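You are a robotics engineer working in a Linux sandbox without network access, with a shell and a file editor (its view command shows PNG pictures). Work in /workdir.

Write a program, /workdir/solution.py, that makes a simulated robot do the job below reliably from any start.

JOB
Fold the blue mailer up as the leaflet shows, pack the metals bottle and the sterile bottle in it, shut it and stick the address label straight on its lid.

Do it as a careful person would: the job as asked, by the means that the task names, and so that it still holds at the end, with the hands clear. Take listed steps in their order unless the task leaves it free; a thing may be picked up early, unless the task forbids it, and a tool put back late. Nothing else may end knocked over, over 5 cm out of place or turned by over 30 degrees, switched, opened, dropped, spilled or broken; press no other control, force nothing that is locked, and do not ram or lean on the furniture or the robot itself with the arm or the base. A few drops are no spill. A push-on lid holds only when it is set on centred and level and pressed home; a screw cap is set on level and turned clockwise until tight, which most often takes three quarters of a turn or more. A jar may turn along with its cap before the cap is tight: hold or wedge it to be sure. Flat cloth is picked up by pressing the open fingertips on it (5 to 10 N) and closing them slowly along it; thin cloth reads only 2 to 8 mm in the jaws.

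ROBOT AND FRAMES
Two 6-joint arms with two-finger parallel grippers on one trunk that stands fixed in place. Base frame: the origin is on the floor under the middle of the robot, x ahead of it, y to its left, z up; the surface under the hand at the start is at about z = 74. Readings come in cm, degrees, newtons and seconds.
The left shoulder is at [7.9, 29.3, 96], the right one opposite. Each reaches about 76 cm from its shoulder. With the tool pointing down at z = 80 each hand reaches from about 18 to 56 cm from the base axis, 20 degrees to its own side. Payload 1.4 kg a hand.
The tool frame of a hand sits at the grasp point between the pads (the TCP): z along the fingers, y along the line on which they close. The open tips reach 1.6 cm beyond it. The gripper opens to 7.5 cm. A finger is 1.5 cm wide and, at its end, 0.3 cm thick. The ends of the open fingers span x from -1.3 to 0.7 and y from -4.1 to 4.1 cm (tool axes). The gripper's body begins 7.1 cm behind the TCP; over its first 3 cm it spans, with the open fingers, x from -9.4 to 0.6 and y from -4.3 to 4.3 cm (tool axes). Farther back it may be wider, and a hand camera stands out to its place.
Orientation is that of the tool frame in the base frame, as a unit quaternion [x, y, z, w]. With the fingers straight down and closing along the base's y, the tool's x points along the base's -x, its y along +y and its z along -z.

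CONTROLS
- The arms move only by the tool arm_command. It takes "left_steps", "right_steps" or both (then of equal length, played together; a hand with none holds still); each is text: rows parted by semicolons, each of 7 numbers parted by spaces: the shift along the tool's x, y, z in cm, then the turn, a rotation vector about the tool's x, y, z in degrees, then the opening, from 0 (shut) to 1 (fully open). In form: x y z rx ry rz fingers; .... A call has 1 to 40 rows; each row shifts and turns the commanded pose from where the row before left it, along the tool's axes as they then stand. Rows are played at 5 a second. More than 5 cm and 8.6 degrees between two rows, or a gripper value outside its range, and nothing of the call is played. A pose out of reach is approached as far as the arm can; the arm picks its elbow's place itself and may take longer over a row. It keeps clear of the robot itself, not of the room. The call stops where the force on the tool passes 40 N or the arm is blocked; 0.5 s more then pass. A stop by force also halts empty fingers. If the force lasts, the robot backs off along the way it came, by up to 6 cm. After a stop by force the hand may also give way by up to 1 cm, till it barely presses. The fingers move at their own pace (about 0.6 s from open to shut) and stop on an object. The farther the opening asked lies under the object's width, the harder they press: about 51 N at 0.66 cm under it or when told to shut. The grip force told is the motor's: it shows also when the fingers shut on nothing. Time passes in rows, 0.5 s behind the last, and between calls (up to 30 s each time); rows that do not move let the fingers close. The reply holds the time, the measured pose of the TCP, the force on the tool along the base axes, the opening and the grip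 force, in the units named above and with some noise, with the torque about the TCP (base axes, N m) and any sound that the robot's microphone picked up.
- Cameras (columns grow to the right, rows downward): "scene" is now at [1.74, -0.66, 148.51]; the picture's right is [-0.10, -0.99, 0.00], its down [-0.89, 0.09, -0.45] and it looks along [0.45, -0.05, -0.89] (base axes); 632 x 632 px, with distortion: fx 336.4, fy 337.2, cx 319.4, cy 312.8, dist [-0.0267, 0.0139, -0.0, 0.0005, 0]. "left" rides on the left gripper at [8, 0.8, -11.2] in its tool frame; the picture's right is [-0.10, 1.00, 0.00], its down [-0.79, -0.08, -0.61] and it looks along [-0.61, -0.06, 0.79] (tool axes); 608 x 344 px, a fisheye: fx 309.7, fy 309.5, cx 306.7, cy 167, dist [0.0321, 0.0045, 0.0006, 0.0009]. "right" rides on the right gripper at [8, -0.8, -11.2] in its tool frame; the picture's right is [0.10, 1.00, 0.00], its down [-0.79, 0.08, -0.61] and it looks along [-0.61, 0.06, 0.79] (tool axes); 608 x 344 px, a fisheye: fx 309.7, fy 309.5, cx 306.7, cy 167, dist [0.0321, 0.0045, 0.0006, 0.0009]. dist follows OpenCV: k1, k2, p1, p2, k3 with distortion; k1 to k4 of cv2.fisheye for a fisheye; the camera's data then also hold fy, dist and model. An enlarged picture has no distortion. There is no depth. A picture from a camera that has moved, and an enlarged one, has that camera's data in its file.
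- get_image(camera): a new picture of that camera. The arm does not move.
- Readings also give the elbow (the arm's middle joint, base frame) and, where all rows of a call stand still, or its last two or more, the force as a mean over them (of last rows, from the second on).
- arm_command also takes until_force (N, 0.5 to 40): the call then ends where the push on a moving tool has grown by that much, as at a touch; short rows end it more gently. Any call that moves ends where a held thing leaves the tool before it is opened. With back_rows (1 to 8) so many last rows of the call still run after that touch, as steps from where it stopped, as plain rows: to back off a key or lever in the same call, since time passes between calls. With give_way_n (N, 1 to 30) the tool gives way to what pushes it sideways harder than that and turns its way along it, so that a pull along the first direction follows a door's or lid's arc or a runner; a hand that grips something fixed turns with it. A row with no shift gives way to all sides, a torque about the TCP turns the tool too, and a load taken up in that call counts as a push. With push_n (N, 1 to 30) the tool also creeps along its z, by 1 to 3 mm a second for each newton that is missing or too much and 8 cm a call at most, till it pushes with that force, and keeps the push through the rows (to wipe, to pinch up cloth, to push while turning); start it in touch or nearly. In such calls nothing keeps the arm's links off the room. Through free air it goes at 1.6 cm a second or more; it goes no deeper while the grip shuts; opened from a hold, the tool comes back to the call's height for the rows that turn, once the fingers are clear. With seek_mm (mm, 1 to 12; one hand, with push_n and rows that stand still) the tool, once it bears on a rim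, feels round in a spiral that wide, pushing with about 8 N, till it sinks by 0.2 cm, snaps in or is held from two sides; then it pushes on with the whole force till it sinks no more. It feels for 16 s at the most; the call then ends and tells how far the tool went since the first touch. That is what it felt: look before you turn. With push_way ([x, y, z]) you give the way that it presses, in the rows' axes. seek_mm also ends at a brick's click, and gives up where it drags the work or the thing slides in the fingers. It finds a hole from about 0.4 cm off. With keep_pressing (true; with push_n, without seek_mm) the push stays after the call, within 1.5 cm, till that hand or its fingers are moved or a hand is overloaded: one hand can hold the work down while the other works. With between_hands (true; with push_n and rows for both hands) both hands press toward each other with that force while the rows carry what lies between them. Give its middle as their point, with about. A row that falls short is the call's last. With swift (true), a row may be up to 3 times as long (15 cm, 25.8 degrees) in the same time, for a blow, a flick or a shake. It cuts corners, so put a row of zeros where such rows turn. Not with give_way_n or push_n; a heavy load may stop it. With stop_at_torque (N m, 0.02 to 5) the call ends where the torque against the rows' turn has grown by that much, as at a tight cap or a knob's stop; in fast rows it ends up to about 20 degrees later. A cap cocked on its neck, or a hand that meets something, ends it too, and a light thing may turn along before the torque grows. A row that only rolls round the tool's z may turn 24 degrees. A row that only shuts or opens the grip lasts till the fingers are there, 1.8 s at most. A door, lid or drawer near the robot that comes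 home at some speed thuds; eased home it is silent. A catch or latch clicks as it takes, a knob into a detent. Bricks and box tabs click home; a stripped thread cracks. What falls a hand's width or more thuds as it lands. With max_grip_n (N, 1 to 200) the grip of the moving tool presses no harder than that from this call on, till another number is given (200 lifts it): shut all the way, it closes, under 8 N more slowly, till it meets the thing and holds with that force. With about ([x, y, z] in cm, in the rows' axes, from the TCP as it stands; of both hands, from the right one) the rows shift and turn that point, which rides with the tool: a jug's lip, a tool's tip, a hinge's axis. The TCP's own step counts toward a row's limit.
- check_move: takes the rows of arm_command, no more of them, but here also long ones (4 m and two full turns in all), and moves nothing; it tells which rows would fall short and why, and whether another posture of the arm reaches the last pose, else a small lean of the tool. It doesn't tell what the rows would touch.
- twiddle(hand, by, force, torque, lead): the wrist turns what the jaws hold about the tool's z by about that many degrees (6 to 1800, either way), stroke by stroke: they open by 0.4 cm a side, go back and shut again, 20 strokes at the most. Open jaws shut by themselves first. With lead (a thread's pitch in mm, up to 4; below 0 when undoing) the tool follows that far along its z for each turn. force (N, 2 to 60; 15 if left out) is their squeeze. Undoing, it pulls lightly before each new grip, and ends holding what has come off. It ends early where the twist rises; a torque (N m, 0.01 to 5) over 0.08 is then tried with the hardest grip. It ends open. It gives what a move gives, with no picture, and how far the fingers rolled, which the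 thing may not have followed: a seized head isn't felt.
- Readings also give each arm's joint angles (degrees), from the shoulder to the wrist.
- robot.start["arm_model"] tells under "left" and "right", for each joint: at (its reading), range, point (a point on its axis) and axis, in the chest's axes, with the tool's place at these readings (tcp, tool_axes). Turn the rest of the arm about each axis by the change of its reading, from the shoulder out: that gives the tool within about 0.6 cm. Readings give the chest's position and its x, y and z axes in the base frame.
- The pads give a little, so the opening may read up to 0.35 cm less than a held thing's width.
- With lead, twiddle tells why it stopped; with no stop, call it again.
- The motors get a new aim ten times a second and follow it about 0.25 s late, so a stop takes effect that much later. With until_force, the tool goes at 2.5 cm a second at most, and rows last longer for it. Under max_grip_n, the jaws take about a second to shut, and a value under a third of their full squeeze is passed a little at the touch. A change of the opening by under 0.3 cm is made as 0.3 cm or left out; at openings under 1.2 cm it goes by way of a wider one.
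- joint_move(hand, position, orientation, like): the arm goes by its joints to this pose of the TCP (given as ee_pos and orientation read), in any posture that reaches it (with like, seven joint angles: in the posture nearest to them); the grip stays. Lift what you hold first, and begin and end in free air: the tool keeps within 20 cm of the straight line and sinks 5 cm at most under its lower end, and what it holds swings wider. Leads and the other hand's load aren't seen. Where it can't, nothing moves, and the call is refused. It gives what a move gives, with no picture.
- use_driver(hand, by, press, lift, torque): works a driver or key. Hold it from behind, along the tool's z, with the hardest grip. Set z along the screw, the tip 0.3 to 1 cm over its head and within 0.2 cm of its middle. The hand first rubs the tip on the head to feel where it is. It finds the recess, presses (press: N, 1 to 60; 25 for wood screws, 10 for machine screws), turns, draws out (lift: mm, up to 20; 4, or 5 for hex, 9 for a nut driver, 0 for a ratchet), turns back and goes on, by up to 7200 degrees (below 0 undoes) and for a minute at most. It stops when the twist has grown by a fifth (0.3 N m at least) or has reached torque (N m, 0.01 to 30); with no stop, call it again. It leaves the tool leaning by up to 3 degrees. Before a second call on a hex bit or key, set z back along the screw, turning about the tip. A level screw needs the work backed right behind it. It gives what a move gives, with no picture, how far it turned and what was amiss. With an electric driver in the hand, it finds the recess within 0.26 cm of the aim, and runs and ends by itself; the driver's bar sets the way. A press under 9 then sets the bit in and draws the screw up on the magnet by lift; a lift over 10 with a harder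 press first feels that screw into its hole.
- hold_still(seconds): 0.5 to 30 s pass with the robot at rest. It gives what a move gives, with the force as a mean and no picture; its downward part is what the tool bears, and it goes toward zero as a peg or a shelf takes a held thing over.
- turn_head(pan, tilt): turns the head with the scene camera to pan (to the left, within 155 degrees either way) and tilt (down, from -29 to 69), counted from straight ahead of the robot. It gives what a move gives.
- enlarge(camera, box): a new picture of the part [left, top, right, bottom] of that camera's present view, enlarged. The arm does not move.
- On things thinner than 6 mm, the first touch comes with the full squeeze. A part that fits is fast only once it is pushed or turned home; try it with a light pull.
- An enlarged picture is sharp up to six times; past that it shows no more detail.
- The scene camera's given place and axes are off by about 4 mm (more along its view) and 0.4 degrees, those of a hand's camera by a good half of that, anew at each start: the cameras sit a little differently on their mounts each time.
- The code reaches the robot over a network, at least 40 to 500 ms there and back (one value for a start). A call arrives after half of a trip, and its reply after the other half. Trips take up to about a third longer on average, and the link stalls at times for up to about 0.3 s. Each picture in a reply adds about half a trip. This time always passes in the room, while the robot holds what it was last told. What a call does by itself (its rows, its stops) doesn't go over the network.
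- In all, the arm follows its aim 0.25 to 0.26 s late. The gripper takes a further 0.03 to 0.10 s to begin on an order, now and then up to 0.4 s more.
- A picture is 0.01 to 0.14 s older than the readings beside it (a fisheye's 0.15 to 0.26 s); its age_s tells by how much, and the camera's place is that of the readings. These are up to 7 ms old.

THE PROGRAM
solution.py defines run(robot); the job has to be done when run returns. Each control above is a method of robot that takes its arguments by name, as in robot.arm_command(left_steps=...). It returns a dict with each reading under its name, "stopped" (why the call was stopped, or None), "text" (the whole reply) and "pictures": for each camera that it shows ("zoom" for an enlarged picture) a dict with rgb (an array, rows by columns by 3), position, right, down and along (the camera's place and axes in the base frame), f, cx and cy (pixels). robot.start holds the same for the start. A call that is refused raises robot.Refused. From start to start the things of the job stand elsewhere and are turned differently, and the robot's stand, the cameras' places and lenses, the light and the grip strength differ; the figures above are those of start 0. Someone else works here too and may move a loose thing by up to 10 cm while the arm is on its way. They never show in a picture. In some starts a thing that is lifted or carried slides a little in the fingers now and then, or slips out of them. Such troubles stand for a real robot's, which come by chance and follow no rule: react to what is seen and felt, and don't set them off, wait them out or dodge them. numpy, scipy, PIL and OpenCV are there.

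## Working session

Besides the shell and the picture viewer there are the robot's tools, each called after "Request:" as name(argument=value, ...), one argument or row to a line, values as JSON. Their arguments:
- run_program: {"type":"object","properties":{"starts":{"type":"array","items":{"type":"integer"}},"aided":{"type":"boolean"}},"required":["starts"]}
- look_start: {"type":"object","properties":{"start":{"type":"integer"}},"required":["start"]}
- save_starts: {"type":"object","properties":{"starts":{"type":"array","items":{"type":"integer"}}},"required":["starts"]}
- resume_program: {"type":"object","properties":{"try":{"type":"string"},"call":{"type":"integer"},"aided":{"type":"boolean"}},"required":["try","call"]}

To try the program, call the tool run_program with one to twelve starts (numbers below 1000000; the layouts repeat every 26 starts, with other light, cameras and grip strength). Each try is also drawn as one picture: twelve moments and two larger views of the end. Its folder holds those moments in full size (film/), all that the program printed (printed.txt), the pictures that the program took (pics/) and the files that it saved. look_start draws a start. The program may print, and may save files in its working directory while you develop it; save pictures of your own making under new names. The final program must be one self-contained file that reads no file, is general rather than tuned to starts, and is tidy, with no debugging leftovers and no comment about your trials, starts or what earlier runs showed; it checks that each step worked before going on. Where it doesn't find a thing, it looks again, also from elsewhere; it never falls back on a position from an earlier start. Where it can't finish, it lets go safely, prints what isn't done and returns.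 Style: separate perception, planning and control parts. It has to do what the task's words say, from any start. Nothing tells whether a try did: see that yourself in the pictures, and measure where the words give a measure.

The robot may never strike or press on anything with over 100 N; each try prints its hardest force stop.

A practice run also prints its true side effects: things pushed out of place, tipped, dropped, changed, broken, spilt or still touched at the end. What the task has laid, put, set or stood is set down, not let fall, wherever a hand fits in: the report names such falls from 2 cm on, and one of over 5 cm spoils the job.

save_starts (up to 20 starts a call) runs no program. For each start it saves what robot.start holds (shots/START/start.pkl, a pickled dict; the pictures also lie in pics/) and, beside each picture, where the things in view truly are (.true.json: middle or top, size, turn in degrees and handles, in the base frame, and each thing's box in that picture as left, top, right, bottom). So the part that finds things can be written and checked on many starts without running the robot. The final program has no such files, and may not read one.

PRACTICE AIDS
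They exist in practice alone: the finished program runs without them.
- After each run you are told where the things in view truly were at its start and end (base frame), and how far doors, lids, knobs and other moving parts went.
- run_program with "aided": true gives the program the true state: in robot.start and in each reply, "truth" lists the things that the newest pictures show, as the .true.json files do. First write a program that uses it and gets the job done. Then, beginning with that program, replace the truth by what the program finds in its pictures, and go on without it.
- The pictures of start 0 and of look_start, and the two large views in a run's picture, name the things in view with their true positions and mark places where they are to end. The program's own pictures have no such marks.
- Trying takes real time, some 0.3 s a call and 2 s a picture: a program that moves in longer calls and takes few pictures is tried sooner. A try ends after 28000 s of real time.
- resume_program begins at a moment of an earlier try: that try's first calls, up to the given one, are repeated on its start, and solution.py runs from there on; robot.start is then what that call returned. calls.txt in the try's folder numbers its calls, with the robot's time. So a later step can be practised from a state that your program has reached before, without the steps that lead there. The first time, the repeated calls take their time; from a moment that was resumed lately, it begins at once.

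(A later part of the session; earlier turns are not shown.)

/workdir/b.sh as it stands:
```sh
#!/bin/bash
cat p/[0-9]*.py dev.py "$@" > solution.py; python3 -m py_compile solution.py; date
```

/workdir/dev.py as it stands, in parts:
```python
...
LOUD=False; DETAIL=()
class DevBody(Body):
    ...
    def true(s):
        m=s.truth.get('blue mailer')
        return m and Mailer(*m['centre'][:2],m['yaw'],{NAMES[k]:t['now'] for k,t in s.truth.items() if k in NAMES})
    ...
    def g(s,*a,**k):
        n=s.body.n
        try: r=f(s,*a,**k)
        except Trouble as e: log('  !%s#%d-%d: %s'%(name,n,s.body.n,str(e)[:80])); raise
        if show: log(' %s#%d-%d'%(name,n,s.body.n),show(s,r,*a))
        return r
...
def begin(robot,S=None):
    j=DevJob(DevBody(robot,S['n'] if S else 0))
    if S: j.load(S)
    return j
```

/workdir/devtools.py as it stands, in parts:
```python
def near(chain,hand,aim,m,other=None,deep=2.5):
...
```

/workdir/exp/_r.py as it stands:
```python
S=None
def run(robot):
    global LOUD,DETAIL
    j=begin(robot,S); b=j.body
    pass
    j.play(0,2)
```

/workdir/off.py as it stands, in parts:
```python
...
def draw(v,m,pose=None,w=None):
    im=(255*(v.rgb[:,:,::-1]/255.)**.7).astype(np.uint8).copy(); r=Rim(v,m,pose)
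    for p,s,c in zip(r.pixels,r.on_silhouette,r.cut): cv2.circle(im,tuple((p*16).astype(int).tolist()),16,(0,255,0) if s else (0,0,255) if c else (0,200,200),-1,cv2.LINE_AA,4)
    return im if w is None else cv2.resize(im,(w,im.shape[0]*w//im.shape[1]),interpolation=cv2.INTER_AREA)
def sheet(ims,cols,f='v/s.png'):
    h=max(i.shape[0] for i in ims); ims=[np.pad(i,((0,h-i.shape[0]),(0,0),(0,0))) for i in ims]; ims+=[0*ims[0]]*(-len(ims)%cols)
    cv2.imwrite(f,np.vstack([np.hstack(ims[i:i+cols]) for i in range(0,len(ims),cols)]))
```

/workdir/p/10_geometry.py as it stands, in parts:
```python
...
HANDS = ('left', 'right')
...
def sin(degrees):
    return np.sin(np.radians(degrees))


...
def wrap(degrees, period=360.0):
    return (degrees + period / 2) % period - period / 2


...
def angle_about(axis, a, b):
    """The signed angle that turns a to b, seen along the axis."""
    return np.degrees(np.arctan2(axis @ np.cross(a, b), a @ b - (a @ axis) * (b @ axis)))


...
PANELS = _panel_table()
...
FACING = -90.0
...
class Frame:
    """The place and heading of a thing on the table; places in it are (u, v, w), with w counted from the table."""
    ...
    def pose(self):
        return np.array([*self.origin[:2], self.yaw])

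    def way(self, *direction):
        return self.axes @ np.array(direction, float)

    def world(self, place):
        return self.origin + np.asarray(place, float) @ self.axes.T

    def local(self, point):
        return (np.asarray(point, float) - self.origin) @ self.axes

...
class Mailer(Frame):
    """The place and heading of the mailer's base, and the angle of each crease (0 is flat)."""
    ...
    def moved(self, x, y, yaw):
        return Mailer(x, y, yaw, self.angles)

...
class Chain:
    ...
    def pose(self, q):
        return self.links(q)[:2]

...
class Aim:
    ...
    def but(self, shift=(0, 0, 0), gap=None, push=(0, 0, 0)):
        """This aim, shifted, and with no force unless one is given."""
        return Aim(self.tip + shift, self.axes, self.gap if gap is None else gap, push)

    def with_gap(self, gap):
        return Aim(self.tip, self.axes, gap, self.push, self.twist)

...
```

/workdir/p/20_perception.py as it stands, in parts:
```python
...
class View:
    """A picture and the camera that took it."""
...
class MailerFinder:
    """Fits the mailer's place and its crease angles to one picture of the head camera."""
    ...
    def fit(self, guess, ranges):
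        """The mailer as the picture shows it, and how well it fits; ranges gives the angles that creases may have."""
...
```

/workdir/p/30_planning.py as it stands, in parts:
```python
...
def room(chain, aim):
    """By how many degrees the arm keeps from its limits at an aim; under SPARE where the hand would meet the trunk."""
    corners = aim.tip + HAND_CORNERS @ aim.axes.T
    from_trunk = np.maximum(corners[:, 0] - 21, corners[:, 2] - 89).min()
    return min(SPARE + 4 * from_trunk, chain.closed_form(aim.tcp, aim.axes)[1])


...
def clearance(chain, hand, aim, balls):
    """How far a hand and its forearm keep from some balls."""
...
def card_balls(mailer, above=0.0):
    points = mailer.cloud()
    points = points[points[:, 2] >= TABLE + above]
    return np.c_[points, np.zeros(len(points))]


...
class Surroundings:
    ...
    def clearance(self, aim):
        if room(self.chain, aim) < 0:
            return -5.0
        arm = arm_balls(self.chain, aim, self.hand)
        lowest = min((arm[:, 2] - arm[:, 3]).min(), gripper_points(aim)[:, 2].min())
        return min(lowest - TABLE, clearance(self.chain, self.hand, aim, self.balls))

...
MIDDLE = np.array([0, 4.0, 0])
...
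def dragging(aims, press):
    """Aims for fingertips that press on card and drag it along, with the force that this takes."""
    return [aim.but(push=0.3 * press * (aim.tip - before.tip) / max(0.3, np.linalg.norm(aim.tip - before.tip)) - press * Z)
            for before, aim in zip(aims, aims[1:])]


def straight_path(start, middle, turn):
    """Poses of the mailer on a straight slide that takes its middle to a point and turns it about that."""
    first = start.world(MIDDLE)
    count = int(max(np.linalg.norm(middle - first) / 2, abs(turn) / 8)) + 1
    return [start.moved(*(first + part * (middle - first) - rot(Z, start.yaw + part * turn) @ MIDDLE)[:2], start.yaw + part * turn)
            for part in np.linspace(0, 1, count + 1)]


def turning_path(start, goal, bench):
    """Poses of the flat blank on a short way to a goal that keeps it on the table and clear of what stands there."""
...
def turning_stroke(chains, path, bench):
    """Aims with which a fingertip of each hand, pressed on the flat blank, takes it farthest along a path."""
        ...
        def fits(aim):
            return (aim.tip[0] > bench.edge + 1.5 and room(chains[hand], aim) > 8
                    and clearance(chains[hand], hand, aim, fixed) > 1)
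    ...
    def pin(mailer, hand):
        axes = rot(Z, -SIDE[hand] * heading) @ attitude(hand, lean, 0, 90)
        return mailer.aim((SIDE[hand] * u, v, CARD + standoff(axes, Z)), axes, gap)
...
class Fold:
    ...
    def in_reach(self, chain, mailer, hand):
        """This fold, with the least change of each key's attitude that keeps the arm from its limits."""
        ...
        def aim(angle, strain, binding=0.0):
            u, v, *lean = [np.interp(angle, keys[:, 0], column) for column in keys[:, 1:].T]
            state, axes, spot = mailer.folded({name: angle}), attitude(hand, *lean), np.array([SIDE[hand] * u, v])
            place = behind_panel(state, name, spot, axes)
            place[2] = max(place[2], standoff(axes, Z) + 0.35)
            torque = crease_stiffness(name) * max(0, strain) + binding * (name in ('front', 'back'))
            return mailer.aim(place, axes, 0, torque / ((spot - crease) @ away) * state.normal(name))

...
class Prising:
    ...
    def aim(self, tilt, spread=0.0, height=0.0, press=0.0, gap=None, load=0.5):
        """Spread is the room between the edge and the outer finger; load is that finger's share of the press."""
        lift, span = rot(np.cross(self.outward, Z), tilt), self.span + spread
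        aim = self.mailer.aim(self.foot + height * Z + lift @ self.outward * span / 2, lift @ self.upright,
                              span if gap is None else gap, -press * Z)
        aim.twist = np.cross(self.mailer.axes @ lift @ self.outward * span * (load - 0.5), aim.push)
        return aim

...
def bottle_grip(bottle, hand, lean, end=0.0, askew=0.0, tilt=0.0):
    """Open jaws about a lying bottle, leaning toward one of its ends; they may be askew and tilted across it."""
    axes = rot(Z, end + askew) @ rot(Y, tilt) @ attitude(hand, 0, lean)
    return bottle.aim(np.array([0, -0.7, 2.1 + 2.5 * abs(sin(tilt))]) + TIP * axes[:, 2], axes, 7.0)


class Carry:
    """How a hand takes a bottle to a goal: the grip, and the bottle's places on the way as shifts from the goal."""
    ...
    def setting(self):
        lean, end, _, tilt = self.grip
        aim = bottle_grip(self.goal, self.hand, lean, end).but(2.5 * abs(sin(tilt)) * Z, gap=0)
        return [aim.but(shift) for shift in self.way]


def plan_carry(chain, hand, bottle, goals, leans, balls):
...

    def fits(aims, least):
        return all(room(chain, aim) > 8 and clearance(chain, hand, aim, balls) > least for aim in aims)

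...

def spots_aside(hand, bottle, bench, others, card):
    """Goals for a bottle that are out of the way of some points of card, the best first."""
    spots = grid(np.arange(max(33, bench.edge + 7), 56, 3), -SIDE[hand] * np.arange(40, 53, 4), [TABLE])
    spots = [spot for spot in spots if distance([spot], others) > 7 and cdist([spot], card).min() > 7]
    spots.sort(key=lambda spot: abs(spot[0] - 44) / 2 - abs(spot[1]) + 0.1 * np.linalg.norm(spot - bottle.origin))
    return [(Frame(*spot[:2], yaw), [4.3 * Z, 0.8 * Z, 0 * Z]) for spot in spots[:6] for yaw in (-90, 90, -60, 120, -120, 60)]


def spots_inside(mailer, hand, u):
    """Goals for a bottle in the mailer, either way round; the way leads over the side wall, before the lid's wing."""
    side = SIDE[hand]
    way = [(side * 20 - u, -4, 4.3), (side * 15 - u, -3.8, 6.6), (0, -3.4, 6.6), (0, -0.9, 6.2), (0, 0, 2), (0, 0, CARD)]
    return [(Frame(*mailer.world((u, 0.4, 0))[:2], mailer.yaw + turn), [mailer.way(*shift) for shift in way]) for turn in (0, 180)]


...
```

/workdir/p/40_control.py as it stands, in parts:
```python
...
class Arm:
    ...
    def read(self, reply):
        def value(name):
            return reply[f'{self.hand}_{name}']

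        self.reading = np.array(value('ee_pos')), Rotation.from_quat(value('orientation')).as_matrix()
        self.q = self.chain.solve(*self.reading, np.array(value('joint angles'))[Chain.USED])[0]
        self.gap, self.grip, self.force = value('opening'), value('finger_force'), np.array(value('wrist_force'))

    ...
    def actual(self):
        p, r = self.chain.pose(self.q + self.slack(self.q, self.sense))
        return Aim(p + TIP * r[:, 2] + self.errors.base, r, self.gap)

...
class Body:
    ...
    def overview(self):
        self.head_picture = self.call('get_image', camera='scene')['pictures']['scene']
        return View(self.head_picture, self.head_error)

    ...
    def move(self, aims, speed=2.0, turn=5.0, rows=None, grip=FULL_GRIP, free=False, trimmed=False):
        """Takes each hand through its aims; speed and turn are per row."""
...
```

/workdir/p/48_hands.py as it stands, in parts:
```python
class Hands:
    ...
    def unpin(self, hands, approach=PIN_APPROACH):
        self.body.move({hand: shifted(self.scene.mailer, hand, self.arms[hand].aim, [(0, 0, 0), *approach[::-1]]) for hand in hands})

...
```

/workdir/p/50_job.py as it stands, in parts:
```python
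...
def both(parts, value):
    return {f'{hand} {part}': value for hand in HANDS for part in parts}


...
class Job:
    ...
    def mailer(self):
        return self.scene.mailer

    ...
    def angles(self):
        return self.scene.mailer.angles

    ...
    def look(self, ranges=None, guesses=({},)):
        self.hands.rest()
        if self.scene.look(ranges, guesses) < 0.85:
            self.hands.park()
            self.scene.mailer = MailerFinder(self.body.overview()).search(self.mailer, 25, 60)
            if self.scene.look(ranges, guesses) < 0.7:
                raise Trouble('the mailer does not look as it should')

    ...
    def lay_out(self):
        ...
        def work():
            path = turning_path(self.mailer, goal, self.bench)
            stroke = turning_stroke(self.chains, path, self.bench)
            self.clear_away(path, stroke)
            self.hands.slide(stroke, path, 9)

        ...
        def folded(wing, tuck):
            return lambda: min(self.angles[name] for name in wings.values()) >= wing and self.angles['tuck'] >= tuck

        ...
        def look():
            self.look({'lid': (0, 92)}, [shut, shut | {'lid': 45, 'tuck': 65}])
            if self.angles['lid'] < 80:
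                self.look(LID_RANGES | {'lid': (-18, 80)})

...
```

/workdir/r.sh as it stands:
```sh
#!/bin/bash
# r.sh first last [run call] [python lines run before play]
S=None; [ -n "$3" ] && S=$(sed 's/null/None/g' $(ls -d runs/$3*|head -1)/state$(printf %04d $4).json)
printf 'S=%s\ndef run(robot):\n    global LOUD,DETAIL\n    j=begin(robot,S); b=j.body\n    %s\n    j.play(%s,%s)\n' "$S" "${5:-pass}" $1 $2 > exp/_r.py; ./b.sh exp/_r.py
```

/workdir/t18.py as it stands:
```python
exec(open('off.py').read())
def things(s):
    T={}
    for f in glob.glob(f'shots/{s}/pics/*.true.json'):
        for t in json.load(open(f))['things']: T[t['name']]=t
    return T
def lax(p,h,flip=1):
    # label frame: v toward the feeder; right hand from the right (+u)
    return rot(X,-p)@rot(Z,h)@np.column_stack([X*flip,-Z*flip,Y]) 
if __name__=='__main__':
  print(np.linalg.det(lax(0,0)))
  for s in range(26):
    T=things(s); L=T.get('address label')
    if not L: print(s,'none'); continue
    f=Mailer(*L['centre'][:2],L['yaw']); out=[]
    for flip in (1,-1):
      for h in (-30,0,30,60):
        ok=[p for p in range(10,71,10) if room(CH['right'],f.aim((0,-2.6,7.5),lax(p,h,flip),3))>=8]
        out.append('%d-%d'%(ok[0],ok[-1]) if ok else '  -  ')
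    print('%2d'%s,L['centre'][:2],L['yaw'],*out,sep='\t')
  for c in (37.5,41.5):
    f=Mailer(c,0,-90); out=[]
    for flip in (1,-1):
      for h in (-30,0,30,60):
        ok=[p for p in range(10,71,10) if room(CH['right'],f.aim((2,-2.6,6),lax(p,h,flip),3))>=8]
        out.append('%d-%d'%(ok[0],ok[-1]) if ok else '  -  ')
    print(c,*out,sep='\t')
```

```bash
cd /workdir && python3 - <<'E'
s=open('/workdir/p/30_planning.py').read()
s=s.replace("np.array([0, -0.7, 2.1 + 2.5 * abs(sin(tilt))])","np.array([0, 0.3 if end else -0.7, 2.1 + 2.5 * abs(sin(tilt))])")
s=s.replace('''    return [(Frame(*mailer.world((u, 0.4, 0))[:2], mailer.yaw + turn), [mailer.way(*shift) for shift in way]) for turn in (0, 180)]''','''    return [(Frame(*mailer.world((u, v, 0))[:2], mailer.yaw + turn), [mailer.way(*shift) for shift in way])
            for v, turn in ((0.3, 0), (0, 180))]''')
open('/workdir/p/30_planning.py','w').write(s)
E
cat > t26.py <<'E'
exec(open('off.py').read()); exec(open('devtools.py').read())
BOX={'back':89,'front':88,'tuck':60,'left wing':95,'right wing':95}|both(['outer','front ear','back ear'],90)|both(['top'],92)|both(['inner'],87)
for ex in ({},{'lid':10},{'lid':-8},{'left wing':110,'right wing':110,'tuck':75}):
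  m=Mailer(40,4,-90,BOX|ex); C=card_balls(m,.6)
  for u in (-2.9,2.9):
    for k,end in ((0,0),(1,180)):
        c=Carry('left',(40,end,0,0),*spots_inside(m,'left',u)[k]); print(ex.get('lid'),u,end,[round(clearance(CH['left'],'left',a,C),1) for a in c.setting()],[near(CH['left'],'left',a.with_gap(3.4),m,deep=0) for a in c.setting()[2:]])
E
python3 t26.py | sed 's/np.float64//g' | cut -c1-200
```

```text
None -2.9 0 [(10.0), (5.3), (3.0), (1.0), (1.0), (1.0)] ['3.4 finger/Lwing j12', '1.0 finger/tuck j22', '1.0 body/tuck j26', '0.6 finger/Lwing j26']
None -2.9 180 [(10.0), (5.3), (3.1), (0.9), (0.9), (1.0)] ['3.3 finger/Lwing j13', '0.9 finger/tuck j23', '0.9 body/tuck j26', '0.6 finger/Lwing j26']
None 2.9 0 [(10.0), (5.3), (3.0), (1.0), (1.0), (1.0)] ['3.4 finger/Rwing j12', '1.0 finger/tuck j22', '1.0 body/tuck j26', '0.6 finger/Rwing j26']
None 2.9 180 [(10.0), (5.3), (3.1), (0.9), (0.9), (1.0)] ['3.3 finger/Rwing j13', '0.9 finger/tuck j23', '0.9 body/tuck j26', '0.6 finger/Rwing j26']
10 -2.9 0 [(10.0), (5.3), (1.5), (-1.1), (-0.7), (0.3)] ['1.5 finger/tuck j12', '-1.0 finger/tuck j22', '-0.7 body/tuck j26', '0.3 body/tuck j26']
10 -2.9 180 [(9.9), (5.3), (1.4), (-1.2), (-0.8), (0.3)] ['1.4 finger/tuck j13', '-1.0 finger/tuck j23', '-0.8 body/tuck j26', '0.3 body/tuck j26']
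10 2.9 0 [(10.0), (5.3), (1.5), (-1.1), (-0.7), (0.3)] ['1.5 finger/tuck j12', '-1.0 finger/tuck j22', '-0.7 body/tuck j26', '0.3 body/tuck j26']
10 2.9 180 [(9.9), (5.3), (1.4), (-1.2), (-0.8), (0.3)] ['1.4 finger/tuck j13', '-1.0 finger/tuck j23', '-0.8 body/tuck j26', '0.3 body/tuck j26']
-8 -2.9 0 [(10.0), (5.3), (3.0), (2.8), (2.6), (1.0)] ['4.4 finger/Lwing j12', '2.7 body/tuck j22', '1.3 finger/Lwing j26', '0.8 finger/Lwing j26']
-8 -2.9 180 [(10.0), (5.3), (3.1), (2.7), (2.5), (1.0)] ['4.3 finger/Lwing j13', '2.6 body/tuck j23', '1.3 finger/Lwing j26', '0.8 finger/Lwing j26']
-8 2.9 0 [(10.0), (5.3), (3.0), (2.8), (2.6), (1.0)] ['4.4 finger/Rwing j12', '2.7 body/tuck j22', '1.3 finger/Rwing j26', '0.8 finger/Rwing j26']
-8 2.9 180 [(10.0), (5.3), (3.1), (2.7), (2.5), (1.0)] ['4.3 finger/Rwing j13', '2.6 body/tuck j23', '1.3 finger/Rwing j26', '0.8 finger/Rwing j26']
None -2.9 0 [(10.0), (5.3), (3.0), (0.6), (-0.0), (-0.1)] ['3.1 finger/tuck j12', '0.6 finger/tuck j22', '-0.0 body/tuck j26', '-0.1 body/Lwing j26']
None -2.9 180 [(10.0), (5.3), (3.0), (0.5), (-0.1), (-0.1)] ['3.0 finger/tuck j13', '0.5 finger/tuck j23', '-0.1 body/tuck j26', '-0.1 finger/Lwing j26']
None 2.9 0 [(10.0), (5.3), (3.0), (0.6), (-0.0), (-0.1)] ['3.1 finger/tuck j12', '0.6 finger/tuck j22', '-0.0 body/tuck j26', '-0.1 body/Rwing j26']
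None 2.9 180 [(10.0), (5.3), (3.0), (0.5), (-0.1), (-0.1)] ['3.0 finger/tuck j13', '0.5 finger/tuck j23', '-0.1 body/tuck j26', '-0.1 finger/Rwing j26']
```

```bash
cd /workdir && python3 - <<'E'
s=open('/workdir/p/30_planning.py').read()
old=s[s.index('    def fits(aims, least):'):s.index('def spots_aside')]
new='''    def in_reach(aims):
        return all(room(chain, aim) > 8 for aim in aims)

    for grip in grips:
        taking = Carry(hand, grip, None, None).taking(bottle)
        if in_reach(taking) and all(clearance(chain, hand, aim, balls) > 0.6 for aim in taking):
            for goal, way in goals:
                carry = Carry(hand, grip, goal, way)
                if in_reach(carry.setting()):
                    return carry
    return None


'''
s=s.replace(old,new)
open('/workdir/p/30_planning.py','w').write(s)
E
(python3 t25.py $(seq 0 12) > /tmp/a.txt 2>&1 & python3 t25.py $(seq 13 25) > /tmp/b.txt 2>&1; wait); cat /tmp/a.txt /tmp/b.txt | sed 's/.*| sight//' | cut -c1-150; ./r.sh 0 2
```

```text
[9, 9] met(40, 180, 0, 0)>[ 42  -3 450] ste(40, 0, 0, 0)>[ 42   3 270] 3s
[9, 9] ste(40, 180, 30, 0)>[47 -7 90] met(40, 0, 0, 0)>[ 47  -1 -90] 1s
[9, 9] met(34, 0, 0, 0)>[ 40   1 -90] ste(40, 0, 15, 0)>[ 40   7 -90] 1s
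[9, 9] ste(40, 180, 0, 0)>[ 40   1 450] met(40, 0, 0, 0)>[ 40   7 270] 3s
[9, 9] met(40, 0, 0, 0)>[ 40   1 -90] ste(40, 0, 0, 0)>[ 40   7 -90] 1s
[9, 9] met(34, 180, 0, 0)>[40  1 90] ste(34, 180, -30, -12)>[40  7 90] 3s
[9, 9] ste(40, 0, 0, 0)>[ 43   1 -90] met(40, 0, 0, 0)>[ 43   7 -90] 1s
[9, 9] ste(40, 0, 0, 0)>[ 40   1 -90] met(40, 0, 0, 0)>[ 40   7 -90] 1s
[9, 9] ste(40, 0, 15, 0)>[ 42  -3 -90] met(40, 0, 0, 0)>[ 42   3 -90] 1s
[9, 9] met(40, 0, 0, 0)>[ 43  -3 270] ste(40, 0, 0, 0)>[ 43   3 270] 3s
[9, 9] met(40, 180, 0, 0)>[42 -1 90] ste(40, 0, 0, 0)>[ 42   5 -90] 2s
[9, 9] met(40, 180, 0, 0)>[42  1 90] ste(40, 180, -15, 0)>[42  7 90] 2s
[8, 9] slide4/4[ 39   0 -90] met(15, 0, 0, 0)>[ 45  52 -90] met(15, 0, 0, 0)>[ 45  52 -90] met(15, 0, 0, 0)>[ 45  52 -90] met(15, 0, 0, 0)>[ 45  52 -9
[9, 9] met(34, 0, 0, 0)>[ 40   1 -90] ste(34, 180, -30, -12)>[40  7 90] 2s
[9, 9] met(34, 0, 0, 0)>[ 40   1 -90] ste(34, 0, -30, -24)>[ 40   7 -90] 1s
[9, 9] ste(34, 180, -15, 0)>[40  1 90] met(40, 180, 0, 0)>[40  7 90] 2s
[9, 9] ste(40, 180, 0, 0)>[40  1 90] met(40, 0, 0, 0)>[ 40   7 -90] 1s
[9, 9] slide4/4[ 39  -2 -90] met(34, 180, 0, 0)>[39 -5 90] ste(0, 0, 30, 24)>[ 45  52 -90] ste(15, 0, 0, 0)>[ 45  52 -90] ste(15, 0, 0, 0)>[ 45  52 -9
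[9, 9] met(40, 0, 0, 0)>[ 40   1 270] ste(40, 0, 0, 0)>[ 40   7 270] 2s
[9, 9] slide3/3[ 39   2 -90] ste(15, 0, 0, 0)>[ 45  52 -90] ste(15, 0, 0, 0)>[ 45  52 -90] ste(15, 0, 0, 0)>[ 45  52 -90] ste(15, 0, 0, 0)>[ 45  52 -9
[9, 9] slide2/2[ 39   6 -92] met(40, 180, 0, 0)>[39  3 88] ste(40, 0, 0, 0)>[ 39   9 -92] 0s
[9, 9] met(40, 180, 0, 0)>[ 42 -11  90] ste(40, 0, 0, 0)>[ 42  -5 -90] 1s
[9, 9] met(34, 180, 0, 0)>[39  1 90] ste(34, 180, 0, 0)>[39  7 90] 2s
[9, 9] met(40, 0, 0, 0)>[ 43   1 270] ste(40, 180, 0, 0)>[ 43   7 450] 2s
[9, 9] slide3/3[ 46   4 -90] met(40, 180, 0, 0)>[46  1 90] ste(40, 0, 0, 0)>[ 46   7 -90] 1s
[9, 9] ste(40, 180, 0, 0)>[40  1 90] met(40, 0, 0, 0)>[ 40   7 -90] 2s
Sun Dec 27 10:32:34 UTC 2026
```

Request:
run_program(
  starts=[0,5],
  aided=true,
)

```text
start 0: the program ran to its end; ended at 240 s after 139 calls; force stops 0; side effects: none; picture: runs/083_start0/film.png
truly, at the start (base frame, cm): blue mailer middle [49.7, -5.7, 74.1], turned 129.0 degrees; metals bottle middle [36.6, 24.2, 75.7], turned 110.0 degrees; blue mailer inside top [49.4, -6.0, 74.2], turned 129.0 degrees; sterile bottle middle [46.5, 24.4, 75.7], turned -51.0 degrees; address label middle [41.4, -35.8, 81.5], turned -98.0 degrees; blue mailer right inner wall middle [38.6, 7.9, 74.1], turned to 0.0 degrees (shut 90.0, open 0.0); blue mailer tuck flap middle [31.9, -20.1, 74.1], turned to -0.0 degrees (shut 90.0, open 0.0); blue mailer right wall top middle [40.3, 5.8, 74.1], turned to 0.0 degrees (shut 90.0, open 0.0); blue mailer right lid wing middle [30.8, -7.4, 74.1], turned to 0.0 degrees (shut 90.0, open 0.0); blue mailer lid middle [37.6, -15.5, 74.1], turned to -0.0 degrees (shut 90.0, open 0.0); blue mailer right outer wall middle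 [42.1, 3.7, 74.1], turned to 0.0 degrees (shut 90.0, open 0.0); blue mailer right front ear middle [48.3, 8.1, 74.1], turned to -0.0 degrees (shut 90.0, open 0.0); blue mailer back wall middle [43.6, -10.7, 74.1], turned to -0.0 degrees (shut 90.0, open 0.0); blue mailer right back ear middle [36.4, -1.5, 74.1], turned to 0.0 degrees (shut 90.0, open 0.0); blue mailer left lid wing middle [44.1, -23.8, 74.1], turned to 0.0 degrees (shut 90.0, open 0.0); blue mailer left back ear middle [51.0, -19.6, 74.1], turned to 0.0 degrees (shut 90.0, open 0.0)
truly, at the end (base frame, cm): blue mailer middle [42.5, -1.2, 74.1], turned -94.0 degrees; metals bottle middle [36.6, 24.2, 75.7], turned 110.0 degrees; blue mailer inside top [42.9, -1.2, 74.2], turned -94.0 degrees; sterile bottle middle [45.2, 51.5, 75.7], turned -95.0 degrees; address label middle [41.4, -35.8, 81.5], turned -98.0 degrees; label feeder middle [45.7, -36.3, 77.7], turned -98.0 degrees; blue mailer right inner wall middle [41.4, -18.6, 74.1], turned to -0.0 degrees (shut 90.0, open 0.0); blue mailer right wall top middle [41.5, -16.0, 74.1], turned to -0.0 degrees (shut 90.0, open 0.0); blue mailer right front ear middle [34.1, -12.3, 74.1], turned to 0.2 degrees (shut 90.0, open 0.0); blue mailer right outer wall middle [41.7, -13.2, 74.1], turned to 0.0 degrees (shut 90.0, open 0.0); blue mailer left inner wall middle [43.5, 16.3, 74.1], turned to 0.1 degrees (shut 90.0, open 0.0); blue mailer left front ear middle [35.5, 10.9, 74.1], turned to 0.3 degrees (shut 90.0, open 0.0); blue mailer left wall top middle [43.4, 13.6, 74.1], turned to -0.1 degrees (shut 90.0, open 0.0); blue mailer left outer wall middle [43.2, 10.9, 74.1], turned to 0.0 degrees (shut 90.0, open 0.0); blue mailer right back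 ear middle [49.4, -13.2, 74.1], turned to 0.3 degrees (shut 90.0, open 0.0)
truly, parts that move: blue mailer right inner wall turns from 90 (shut) to 0 (open) degrees: 0 at the start, 0 to 0 on the way, -0 at the end; blue mailer tuck flap turns from 90 (shut) to 0 (open) degrees: -0 at the start, -0 to 0.1 on the way, 0.1 at the end; blue mailer right wall top turns from 90 (shut) to 0 (open) degrees: 0 at the start, 0 to 0 on the way, -0 at the end; blue mailer right lid wing turns from 90 (shut) to 0 (open) degrees: 0 at the start, 0 to 0.4 on the way, 0.4 at the end; blue mailer lid turns from 90 (shut) to 0 (open) degrees: -0 at the start, -0 to 0.2 on the way, 0 at the end; blue mailer right outer wall turns from 90 (shut) to 0 (open) degrees: 0 at the start, 0 to 0.1 on the way, 0 at the end; blue mailer right front ear turns from 90 (shut) to 0 (open) degrees: -0 at the start, -0 to 0.2 on the way, 0.2 at the end; blue mailer back wall turns from 90 (shut) to 0 (open) degrees: -0 at the start, -0.3 to -0 on the way, -0 at the end
THROUGH #139

start 5: the program ran to its end; ended at 357 s after 165 calls; force stops 0; side effects: none; picture: runs/083_start5/film.png
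truly, at the start (base frame, cm): blue mailer middle [44.2, -9.9, 74.1], turned 21.0 degrees; metals bottle middle [63.3, 6.9, 75.7], turned 6.0 degrees; blue mailer inside top [44.1, -9.5, 74.2], turned 21.0 degrees; sterile bottle middle [50.4, 18.4, 75.7], turned 141.0 degrees; address label middle [41.7, -38.7, 81.5], turned -121.0 degrees; blue mailer left front ear middle [36.2, -21.2, 74.1], turned to -0.0 degrees (shut 90.0, open 0.0); blue mailer left inner wall middle [27.9, -16.3, 74.1], turned to 0.0 degrees (shut 90.0, open 0.0); blue mailer left wall top middle [30.4, -15.3, 74.1], turned to 0.0 degrees (shut 90.0, open 0.0); blue mailer left outer wall middle [32.9, -14.3, 74.1], turned to -0.0 degrees (shut 90.0, open 0.0); blue mailer left back ear middle [30.6, -7.0, 74.1], turned to 0.0 degrees (shut 90.0, open 0.0); blue mailer front wall middle [47.0, -17.1, 74.1], turned to 0.0 degrees (shut 90.0, open 0.0); label feeder middle [45.3, -40.9, 77.7], turned -121.0 degrees; blue mailer back wall middle [41.4, -2.6, 74.1], turned to -0.0 degrees (shut 90.0, open 0.0); blue mailer left lid wing middle [28.6, 0.9, 74.1], turned to 0.0 degrees (shut 90.0, open 0.0); blue mailer right front ear middle [57.8, -12.8, 74.1], turned to -0.0 degrees (shut 90.0, open 0.0); blue mailer lid middle [38.6, 4.5, 74.1], turned to -0.0 degrees (shut 90.0, open 0.0)
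truly, at the end (base frame, cm): blue mailer middle [39.9, 3.7, 74.1], turned -83.0 degrees; metals bottle middle [44.5, 52.4, 75.7], turned 89.0 degrees; blue mailer inside top [40.3, 3.7, 74.2], turned -83.0 degrees; sterile bottle middle [33.3, 51.7, 75.7], turned 88.0 degrees; address label middle [41.7, -38.7, 81.5], turned -121.0 degrees; label feeder middle [45.3, -40.9, 77.7], turned -121.0 degrees; blue mailer left inner wall middle [37.7, 21.0, 74.1], turned to 0.1 degrees (shut 90.0, open 0.0); blue mailer left wall top middle [38.1, 18.4, 74.1], turned to -0.1 degrees (shut 90.0, open 0.0); blue mailer left front ear middle [30.9, 14.2, 74.1], turned to 0.4 degrees (shut 90.0, open 0.0); blue mailer left outer wall middle [38.4, 15.7, 74.1], turned to 0.0 degrees (shut 90.0, open 0.0); blue mailer right inner wall middle [42.1, -13.7, 74.1], turned to -0.0 degrees (shut 90.0, open 0.0); blue mailer right front ear middle [33.8, -8.8, 74.1], turned to 0.5 degrees (shut 90.0, open 0.0); blue mailer left back ear middle [46.1, 16.2, 74.1], turned to 0.5 degrees (shut 90.0, open 0.0); blue mailer right wall top middle [41.8, -11.1, 74.1], turned to 0.0 degrees (shut 90.0, open 0.0); blue mailer right outer wall middle [41.4, -8.3, 74.1], turned to 0.0 degrees (shut 90.0, open 0.0)
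truly, parts that move: blue mailer left front ear turns from 90 (shut) to 0 (open) degrees: -0 at the start, -0 to 0.4 on the way, 0.4 at the end; blue mailer left inner wall turns from 90 (shut) to 0 (open) degrees: 0 at the start, 0 to 0.3 on the way, 0.1 at the end; blue mailer left wall top turns from 90 (shut) to 0 (open) degrees: 0 at the start, -0.3 to 0 on the way, -0.1 at the end; blue mailer left outer wall turns from 90 (shut) to 0 (open) degrees: -0 at the start, -0 to 0.1 on the way, 0 at the end; blue mailer left back ear turns from 90 (shut) to 0 (open) degrees: 0 at the start, 0 to 0.5 on the way, 0.5 at the end; blue mailer front wall turns from 90 (shut) to 0 (open) degrees: 0 at the start, 0 to 0.3 on the way, 0.3 at the end; blue mailer back wall turns from 90 (shut) to 0 (open) degrees: -0 at the start, -0.2 to -0 on the way, -0 at the end; blue mailer left lid wing turns from 90 (shut) to 0 (open) degrees: 0 at the start, 0 to 0.5 on the way, 0.5 at the end
THROUGH #165
```

```bash
cd /workdir; cat runs/083_start*/log.txt
```

```text
== 0 finding the things
 look#7 (48.9 -6.3 128)d[-0.8 -0.6]-1 ov0.96 
 find#8 label [ 40. -36. 262.] d [-1.1 -0.2] 0
 find#9 metals  [ 36.  24. 110.] d [-0.8 -0.6] 0
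 find#10 sterile [ 46.  24. -50.] d [-0.7 -0.5] 1
   done #10 t0 cpu3
== 1 laying the blank square
 slide#10-20 16/19 -> [  41.   -0. -114.]
 look#23 (41.1 1.5 -133)d[-0.6 -0.4]-0 ov0.96 
 carry#23-34 sterile left (15, 0, 0, 0) -> [ 45.  52. -90.]
 find#39 sterile [ 45.  50. -87.] d [-0.3 -1.2] 8
 slide#39-48 7/7 -> [ 42.  -2. -90.]
 look#51 (41.7 -0.8 -109)d[-0.8 -0.5]-1 ov0.96 
 slide#51-60 4/4 -> [ 42.  -2. -90.]
 look#63 (41.6 -1.3 -98)d[-0.8 -0.4]-1 ov0.97 
 slide#63-72 2/2 -> [ 42.  -2. -90.]
 look#75 (41.7 -1.6 -94)d[-0.8 -0.4]-0 ov0.96 
   done #75 t0 cpu10
== 2 checking the arms against the blank
 look#78 (41.7 -1.6 -94)d[-0.8 -0.4]-0 ov0.96 
 calibrate#79-107 left 0.51 [ 1.2 -0.7  1.1 -0.1  3.3 -3.5] [ 0.  -1.  -0.3]
 look#109 (41.9 -1.7 -94)d[-0.6 -0.5]-0 ov0.98 
 calibrate#109-137 right 0.41 [-0.6 -0.7  0.6 -2.3 -0.1 -3.8] [-1.7 -0.1 -0.2]
 look#139 (41.9 -1.7 -94)d[-0.6 -0.5]-0 ov0.98 
   done #139 t0 cpu9
== 0 finding the things
 look#7 (44.2 -9.9 21)d[ 0. -0.]+0 ov0.97 
 find#8 label [ 41. -39. 238.] d [-0.3  0.1] -1
 find#9 metals  [63.  7.  7.] d [-0.3 -0. ] 1
 find#10 sterile [ 50.  18. 140.] d [-0.2 -0.3] -1
   done #10 t0 cpu3
== 1 laying the blank square
 carry#10-21 metals  left (45, 180, 0, 12) -> [45. 52. 90.]
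 find#25 metals  [45. 52. 93.] d [ 0.1 -0.6] 4
 carry#25-36 sterile left (15, 180, 0, 0) -> [33. 52. 90.]
 find#40 sterile [33. 51. 87.] d [ 0.1 -0.3] -1
 slide#40-50 15/15 -> [ 40.   4. -90.]
 look#53 (41.6 -0.7 -49)d[ 0.1 -0.1]-1 ov0.97 
 slide#53-62 7/7 -> [ 40.   4. -90.]
 look#65 (39.5 2.0 -66)d[ 0.1 -0.1]+0 ov0.97 
 slide#65-74 5/5 -> [ 40.   4. -90.]
 look#77 (39.7 3.0 -76)d[ 0.  -0.1]-0 ov0.97 
 slide#77-86 3/3 -> [ 40.   4. -90.]
 look#89 (39.8 3.3 -81)d[ 0.  -0.2]-1 ov0.96 
 slide#89-98 3/3 -> [ 40.   4. -90.]
 look#101 (40.0 3.5 -83)d[ 0.1 -0.2]-0 ov0.96 
   done #101 t0 cpu13
== 2 checking the arms against the blank
 look#104 (40.0 3.5 -83)d[ 0.1 -0.2]-0 ov0.97 
 calibrate#105-133 left 0.44 [ 0.6 -0.7  0.9 -0.1  0.6 -1.7] [ 0.4 -0.2 -0.4]
 look#135 (40.0 3.6 -83)d[ 0.1 -0.1]-0 ov0.98 
 calibrate#135-163 right 0.43 [-1.3 -0.6  1.1  2.1 -2.2  4. ] [ 1.  -0.2 -0.4]
 look#165 (40.0 3.6 -83)d[ 0.1 -0.1]-0 ov0.98 
   done #165 t0 cpu9
```

```bash
cd /workdir && cat > exp/n1.py <<'E'
def run(robot):
    global LOUD,DETAIL
    j=begin(robot,S); b=j.body; LOUD=True; H=j.hands
    for force,turn,fr in ((9,-35,.3),(5,35,.3),(14,-35,.3),(9,35,.6)):
        m=j.mailer; path=straight_path(m,m.world(MIDDLE),turn); st=turning_stroke(j.chains,path,j.bench); n=len(st['left'])
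        H.pin({h:a[0] for h,a in st.items()},force); lifts={h:(b.arms[h].aim.tip-a[0].tip)*Z for h,a in st.items()}; s0={h:b.arms[h].actual.tip for h in HANDS}
        W={h:[x.but(push=x.push*(fr/.3,fr/.3,1)) for x in dragging([x.but(lifts[h]) for x in a],force)] for h,a in st.items()}
        b.move(W,rows=3); b.overview(); T=b.true(); e={h:b.arms[h].actual.tip for h in HANDS}
        print(force,turn,fr,n,len(path),'spots',[m.local(st[h][0].tip)[:2].round() for h in HANDS],'tips turned %.0f'%angle_about(Z,s0['left']-s0['right'],e['left']-e['right']),'card %.0f'%wrap(T.yaw-m.yaw),'lag',[(e[h]-b.arms[h].aim.tip).round(1) for h in HANDS],[b.arms[h].force.round() for h in HANDS])
        H.unpin(st); j.scene.mailer=T; j.look()
E
echo "S=$(sed 's/null/None/g' runs/083_start5/state0065.json)" > exp/_s.py; ./b.sh exp/_s.py exp/n1.py; sed -n 64,67p runs/083_start5/calls.txt | cut -c1-100
```

```text
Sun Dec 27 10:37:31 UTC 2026
64 159.3 s arm_command
65 159.7 s enlarge
66 163.3 s arm_command
67 166.0 s arm_command
```

Request:
resume_program(
  try="083_start5",
  call=65,
  aided=true,
)

```text
start 5: the program ran to its end; ended at 282 s after 56 calls; force stops 0; side effects: none; picture: runs/084_start5/film.png
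truly, at the start (base frame, cm): blue mailer middle [44.2, -9.9, 74.1], turned 21.0 degrees; metals bottle middle [63.3, 6.9, 75.7], turned 6.0 degrees; blue mailer inside top [44.1, -9.5, 74.2], turned 21.0 degrees; sterile bottle middle [50.4, 18.4, 75.7], turned 141.0 degrees; address label middle [41.7, -38.7, 81.5], turned -121.0 degrees; blue mailer left front ear middle [36.2, -21.2, 74.1], turned to -0.0 degrees (shut 90.0, open 0.0); blue mailer left inner wall middle [27.9, -16.3, 74.1], turned to 0.0 degrees (shut 90.0, open 0.0); blue mailer left wall top middle [30.4, -15.3, 74.1], turned to 0.0 degrees (shut 90.0, open 0.0); blue mailer left outer wall middle [32.9, -14.3, 74.1], turned to -0.0 degrees (shut 90.0, open 0.0); blue mailer left back ear middle [30.6, -7.0, 74.1], turned to 0.0 degrees (shut 90.0, open 0.0); blue mailer front wall middle [47.0, -17.1, 74.1], turned to 0.0 degrees (shut 90.0, open 0.0); label feeder middle [45.3, -40.9, 77.7], turned -121.0 degrees; blue mailer back wall middle [41.4, -2.6, 74.1], turned to -0.0 degrees (shut 90.0, open 0.0); blue mailer left lid wing middle [28.6, 0.9, 74.1], turned to 0.0 degrees (shut 90.0, open 0.0); blue mailer right front ear middle [57.8, -12.8, 74.1], turned to -0.0 degrees (shut 90.0, open 0.0); blue mailer lid middle [38.6, 4.5, 74.1], turned to -0.0 degrees (shut 90.0, open 0.0)
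truly, at the end (base frame, cm): blue mailer middle [41.0, 1.2, 74.1], turned -57.0 degrees; metals bottle middle [44.5, 52.4, 75.7], turned 89.0 degrees; blue mailer inside top [41.3, 1.4, 74.2], turned -57.0 degrees; sterile bottle middle [33.3, 51.7, 75.7], turned 88.0 degrees; address label middle [41.7, -38.7, 81.5], turned -121.0 degrees; blue mailer left inner wall middle [31.5, 16.0, 74.1], turned to 0.1 degrees (shut 90.0, open 0.0); blue mailer left wall top middle [33.0, 13.7, 74.1], turned to -0.1 degrees (shut 90.0, open 0.0); blue mailer right front ear middle [40.8, -12.7, 74.1], turned to 0.6 degrees (shut 90.0, open 0.0); blue mailer left back ear middle [41.1, 15.1, 74.1], turned to 0.5 degrees (shut 90.0, open 0.0); blue mailer left outer wall middle [34.5, 11.4, 74.1], turned to -0.0 degrees (shut 90.0, open 0.0); label feeder middle [45.3, -40.9, 77.7], turned -121.0 degrees; blue mailer left lid wing middle [48.5, 18.6, 74.1], turned to 0.5 degrees (shut 90.0, open 0.0); blue mailer right inner wall middle [50.4, -13.5, 74.1], turned to 0.0 degrees (shut 90.0, open 0.0); blue mailer left front ear middle [28.3, 6.9, 74.1], turned to 0.5 degrees (shut 90.0, open 0.0); blue mailer right wall top middle [49.0, -11.3, 74.1], turned to 0.0 degrees (shut 90.0, open 0.0); blue mailer front wall middle [34.4, -3.0, 74.1], turned to 0.4 degrees (shut 90.0, open 0.0)
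truly, parts that move: blue mailer left front ear turns from 90 (shut) to 0 (open) degrees: -0 at the start, -0 to 0.5 on the way, 0.5 at the end; blue mailer left inner wall turns from 90 (shut) to 0 (open) degrees: 0 at the start, 0 to 0.3 on the way, 0.1 at the end; blue mailer left wall top turns from 90 (shut) to 0 (open) degrees: 0 at the start, -0.3 to 0 on the way, -0.1 at the end; blue mailer left outer wall turns from 90 (shut) to 0 (open) degrees: -0 at the start, -0 to 0.1 on the way, -0 at the end; blue mailer left back ear turns from 90 (shut) to 0 (open) degrees: 0 at the start, 0 to 0.6 on the way, 0.5 at the end; blue mailer front wall turns from 90 (shut) to 0 (open) degrees: 0 at the start, 0 to 0.4 on the way, 0.4 at the end; blue mailer back wall turns from 90 (shut) to 0 (open) degrees: -0 at the start, -0.2 to -0 on the way, -0 at the end; blue mailer left lid wing turns from 90 (shut) to 0 (open) degrees: 0 at the start, 0 to 0.5 on the way, 0.5 at the end
9 -35 0.3 6 6 spots [array([-18.,  -2.]), array([ 6., -2.])] tips turned -25 card -14 lag [array([-3.6, -0.7, -0.1]), array([ 0.8, -0.6,  0.1])] [array([-10.,  -1.,  16.]), array([ 1., -5.,  9.])]
 look#82 (39.4 3.4 -82)d[0.  0.1]-1 ov0.97 
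5 35 0.3 6 6 spots [array([-18.,   1.]), array([6., 1.])] tips turned 31 card 17 lag [array([0.6, 0.6, 0. ]), array([-0.9, -0.1, -0.2])] [array([4., 3., 6.]), array([-6., -2.,  6.])]
 look#95 (40.2 2.0 -65)d[ 0.1 -0.2]-1 ov0.97 
14 -35 0.3 6 6 spots [array([-18.,  -2.]), array([ 6., -2.])] tips turned -17 card -10 lag [array([-6.3, -1.8, -0.1]), array([ 1.3, -1.1,  0.1])] [array([-12.,  -4.,  23.]), array([ 4., -5., 10.])]
 look#108 (40.3 3.0 -80)d[0. 0.]-0 ov0.97 
9 35 0.6 6 6 spots [array([-18.,   1.]), array([6., 1.])] tips turned 37 card 23 lag [array([-0.1,  0.1,  0.1]), array([ 1.2, -0.3, -0.2])] [array([5., 3., 7.]), array([-5., -3.,  5.])]
 look#121 (41.0 1.1 -58)d[ 0.  -0.1]-1 ov0.97
```

```bash
cd /workdir && python3 - <<'E'
s=open('/workdir/p/30_planning.py').read()
s=s.replace("aim.but(push=0.3 * press *","aim.but(push=0.5 * press *")
open('/workdir/p/30_planning.py','w').write(s)
s=open('/workdir/p/50_job.py').read()
s=s.replace('''            path = turning_path(self.mailer, goal, self.bench)
''','''            slip = np.clip(0.4 * wrap(FACING - self.mailer.yaw), -12, 12)
            path = turning_path(self.mailer, goal.moved(*goal.origin[:2], FACING + slip), self.bench)
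''')
open('/workdir/p/50_job.py','w').write(s)
E
./r.sh 3 9 083_start0 139
```

```text
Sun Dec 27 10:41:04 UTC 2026
```

Request:
resume_program(
  try="083_start0",
  call=139,
  aided=true,
)

```text
start 0: the program ran to its end; ended at 737 s after 251 calls; force stops 1, the hardest at 40 N; side effects: none; picture: runs/085_start0/film.png
truly, at the start (base frame, cm): blue mailer middle [49.7, -5.7, 74.1], turned 129.0 degrees; metals bottle middle [36.6, 24.2, 75.7], turned 110.0 degrees; blue mailer inside top [49.4, -6.0, 74.2], turned 129.0 degrees; sterile bottle middle [46.5, 24.4, 75.7], turned -51.0 degrees; address label middle [41.4, -35.8, 81.5], turned -98.0 degrees; blue mailer right inner wall middle [38.6, 7.9, 74.1], turned to 0.0 degrees (shut 90.0, open 0.0); blue mailer tuck flap middle [31.9, -20.1, 74.1], turned to -0.0 degrees (shut 90.0, open 0.0); blue mailer right wall top middle [40.3, 5.8, 74.1], turned to 0.0 degrees (shut 90.0, open 0.0); blue mailer right lid wing middle [30.8, -7.4, 74.1], turned to 0.0 degrees (shut 90.0, open 0.0); blue mailer lid middle [37.6, -15.5, 74.1], turned to -0.0 degrees (shut 90.0, open 0.0); blue mailer right outer wall middle [42.1, 3.7, 74.1], turned to 0.0 degrees (shut 90.0, open 0.0); blue mailer right front ear middle [48.3, 8.1, 74.1], turned to -0.0 degrees (shut 90.0, open 0.0); blue mailer back wall middle [43.6, -10.7, 74.1], turned to -0.0 degrees (shut 90.0, open 0.0); blue mailer right back ear middle [36.4, -1.5, 74.1], turned to 0.0 degrees (shut 90.0, open 0.0); blue mailer left lid wing middle [44.1, -23.8, 74.1], turned to 0.0 degrees (shut 90.0, open 0.0); blue mailer left back ear middle [51.0, -19.6, 74.1], turned to 0.0 degrees (shut 90.0, open 0.0)
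truly, at the end (base frame, cm): blue mailer middle [45.3, 0.5, 74.1], turned -95.0 degrees; metals bottle middle [36.6, 24.2, 75.7], turned 110.0 degrees; blue mailer inside top [45.7, 0.4, 74.2], turned -95.0 degrees; sterile bottle middle [45.2, 51.5, 75.7], turned -95.0 degrees; address label middle [41.4, -35.8, 81.5], turned -98.0 degrees; label feeder middle [45.7, -36.3, 77.7], turned -98.0 degrees; blue mailer left front ear middle [39.2, 12.1, 76.3], turned to -40.2 degrees (shut 90.0, open 0.0); blue mailer right inner wall middle [43.8, -17.0, 74.1], turned to -0.0 degrees (shut 90.0, open 0.0); blue mailer right front ear middle [37.3, -10.0, 76.3], turned to -40.9 degrees (shut 90.0, open 0.0); blue mailer right wall top middle [44.1, -14.3, 74.1], turned to 0.5 degrees (shut 90.0, open 0.0); blue mailer left inner wall middle [46.7, 17.9, 74.1], turned to -0.0 degrees (shut 90.0, open 0.0); blue mailer left wall top middle [46.5, 15.3, 74.1], turned to -0.1 degrees (shut 90.0, open 0.0); blue mailer right outer wall middle [44.3, -11.6, 74.1], turned to 0.0 degrees (shut 90.0, open 0.0); blue mailer left outer wall middle [46.3, 12.5, 74.1], turned to 0.1 degrees (shut 90.0, open 0.0); blue mailer right back ear middle [50.5, -11.5, 76.4], turned to 17.5 degrees (shut 90.0, open 0.0); blue mailer right lid wing middle [55.7, -10.9, 82.6], turned to 18.8 degrees (shut 90.0, open 0.0)
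truly, parts that move: blue mailer right inner wall turns from 90 (shut) to 0 (open) degrees: 0 at the start, 0 to 0.1 on the way, -0 at the end; blue mailer tuck flap turns from 90 (shut) to 0 (open) degrees: -0 at the start, -0 to 1.4 on the way, 1.2 at the end; blue mailer right wall top turns from 90 (shut) to 0 (open) degrees: 0 at the start, 0 to 4.9 on the way, 0.5 at the end; blue mailer right lid wing turns from 90 (shut) to 0 (open) degrees: 0 at the start, -0.1 to 42.6 on the way, 18.8 at the end; blue mailer lid turns from 90 (shut) to 0 (open) degrees: -0 at the start, -13 to 5.2 on the way, -0.3 at the end; blue mailer right outer wall turns from 90 (shut) to 0 (open) degrees: 0 at the start, -5.3 to 2.1 on the way, 0 at the end; blue mailer right front ear turns from 90 (shut) to 0 (open) degrees: -0 at the start, -73.3 to 1.3 on the way, -40.9 at the end; blue mailer back wall turns from 90 (shut) to 0 (open) degrees: -0 at the start, -0.3 to 109.1 on the way, 51.3 at the end
GAVE UP 3 raising the front and back walls #390 the front wall does not stay up
```

```bash
cd /workdir; cat runs/085_start*/log.txt
```

```text
== 3 raising the front and back walls
 prise#143-152 left 25
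 look#155 (41.7 -1.6 -94)d[-0.6 -0.5]-0 ov0.97 front=4?
 prise#155-164 right 37
 look#166 (41.7 -1.6 -94)d[-0.6 -0.5]-1 ov0.98 front=15?
 prise#166-175 right 34
 look#177 (41.9 -0.9 -94)d[-0.5 -0.6]-0 ov0.98 RBE=10
 prise#177-186 right 34
 look#188 (41.9 -0.3 -94)d[-0.6 -0.5]-0 ov0.98 RBE=11
 prise#188-197 right 34
 look#199 (42.1 0.1 -95)d[-0.6 -0.6]-1 ov0.97 RBE=17
  STOP 205 stopped in row 22 (right hand): the arm was blocked; the commanded pose is now the measured one
  !prise#199-205: stopped in row 22 (right hand): the arm was blocked; the commanded pose is now t
 look#209 (41.8 0.2 -94)d[-0.7 -0.5]-1 ov0.85 back=16?(-0)
  STOP 215 stopped in row 21 (right hand): the arm was blocked; the commanded pose is now the measured one
  !prise#209-215: stopped in row 21 (right hand): the arm was blocked; the commanded pose is now t
 look#219 (41.7 0.5 -94)d[-1.  -0.5]-1 ov0.74 back=27?(-0)
 look#223 (45.2 0.2 -86)d[ 2.5 -0.8]+7 ov0.76 back=27?(1)
  STOP 231 stopped in row 6 (left hand): the force on the tool passed its limit at 40 N (the readings are from after the 
  !slide#223-231: stopped in row 6 (left hand): the force on the tool passed its limit at 40 N (th
  !make_room#223-231: stopped in row 6 (left hand): the force on the tool passed its limit at 40 N (th
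 look#238 (39.7 0.3 -93)d[-0.6 -0.5]-0 ov0.98 back=26?
  RESET 245 right [ 0.2 -0.2  4.  -3.4 -0.2  1.3]
 push_round#244-263 right back 0.0
 look#267 (39.6 0.2 -94)d[-0.5 -0.5]-0 ov0.97 back=56? lid=1? RW=19(0)
 slide#267-276 4/4 -> [ 44.   0. -94.]
 look#279 (44.5 -0.1 -94)d[-0.6 -0.6]-0 ov0.92 RW=19(0)
 push_round#290-306 left front -0.0
 look#310 (44.8 -0.1 -95)d[-0.5 -0.6]-0 ov0.90 front=88?(66) LFE=-36(0) RFE=-36(0) RW=19(0)
 push_round#316-339 left front 0.0
 look#343 (44.8 -0.1 -95)d[-0.5 -0.6]-0 ov0.90 front=96?(66) LFE=-41(0) RFE=-41(0) RW=19(0)
 push_round#349-364 left front 0.0
 look#368 (44.8 -0.1 -95)d[-0.5 -0.6]-0 ov0.90 front=83?(64) LFE=-41(0) RFE=-41(0) RW=19(0)
 push_round#374-386 left front 0.0
 look#390 (44.8 -0.1 -95)d[-0.5 -0.6]-0 ov0.90 front=83?(65) LFE=-40(0) RFE=-41(0) RW=19(0)
GAVE UP the front wall does not stay up
```

```bash
cd /workdir && cat > lk.py <<'E'
exec(open('off.py').read())
import sys
ab=lambda k:''.join(w[0] for w in k.split()).upper() if ' ' in k else k
def load(run,n):
    d=pickle.load(open(glob.glob(f'runs/{run}*/look{n:04d}.pkl')[0],'rb')); d['view']=View(d['pic'],np.array(d['he'])); return d
def refit(d,ranges=None):
    f=MailerFinder(d['view']); g=Mailer(*d['guess']); return max((f.fit(g.folded(a),ranges or d['ranges']) for a in d['guesses']),key=lambda x:x[1])
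def diff(d,m,lim=4):
    T=d['true'][3]; return ' '.join('%s=%.0f%s(%.0f)'%(ab(k),T.get(k,0),'?'*(k in d['stale']),m.angles[k]) for k in PANELS if abs(m.angles[k]-T.get(k,0))>lim)
if __name__=='__main__':
    ims=[]
    for n in sys.argv[2:]:
        d=load(sys.argv[1],int(n)); m,ov=refit(d); print(n,round(ov,2),m.pose.round(1),d['true'] and diff(d,m)); ims.append(draw(d['view'],m,w=480))
    sheet(ims,min(3,len(ims)))
E
python3 lk.py 085 209 219 310
```

```text
209 0.85 [ 41.8   0.2 -93.5] back=16?(-0)
219 0.74 [ 41.7   0.5 -93.6] back=27?(-0)
310 0.9 [ 44.8  -0.1 -95.3] front=88?(66) LFE=-36(0) RFE=-36(0) RW=19(0)
```

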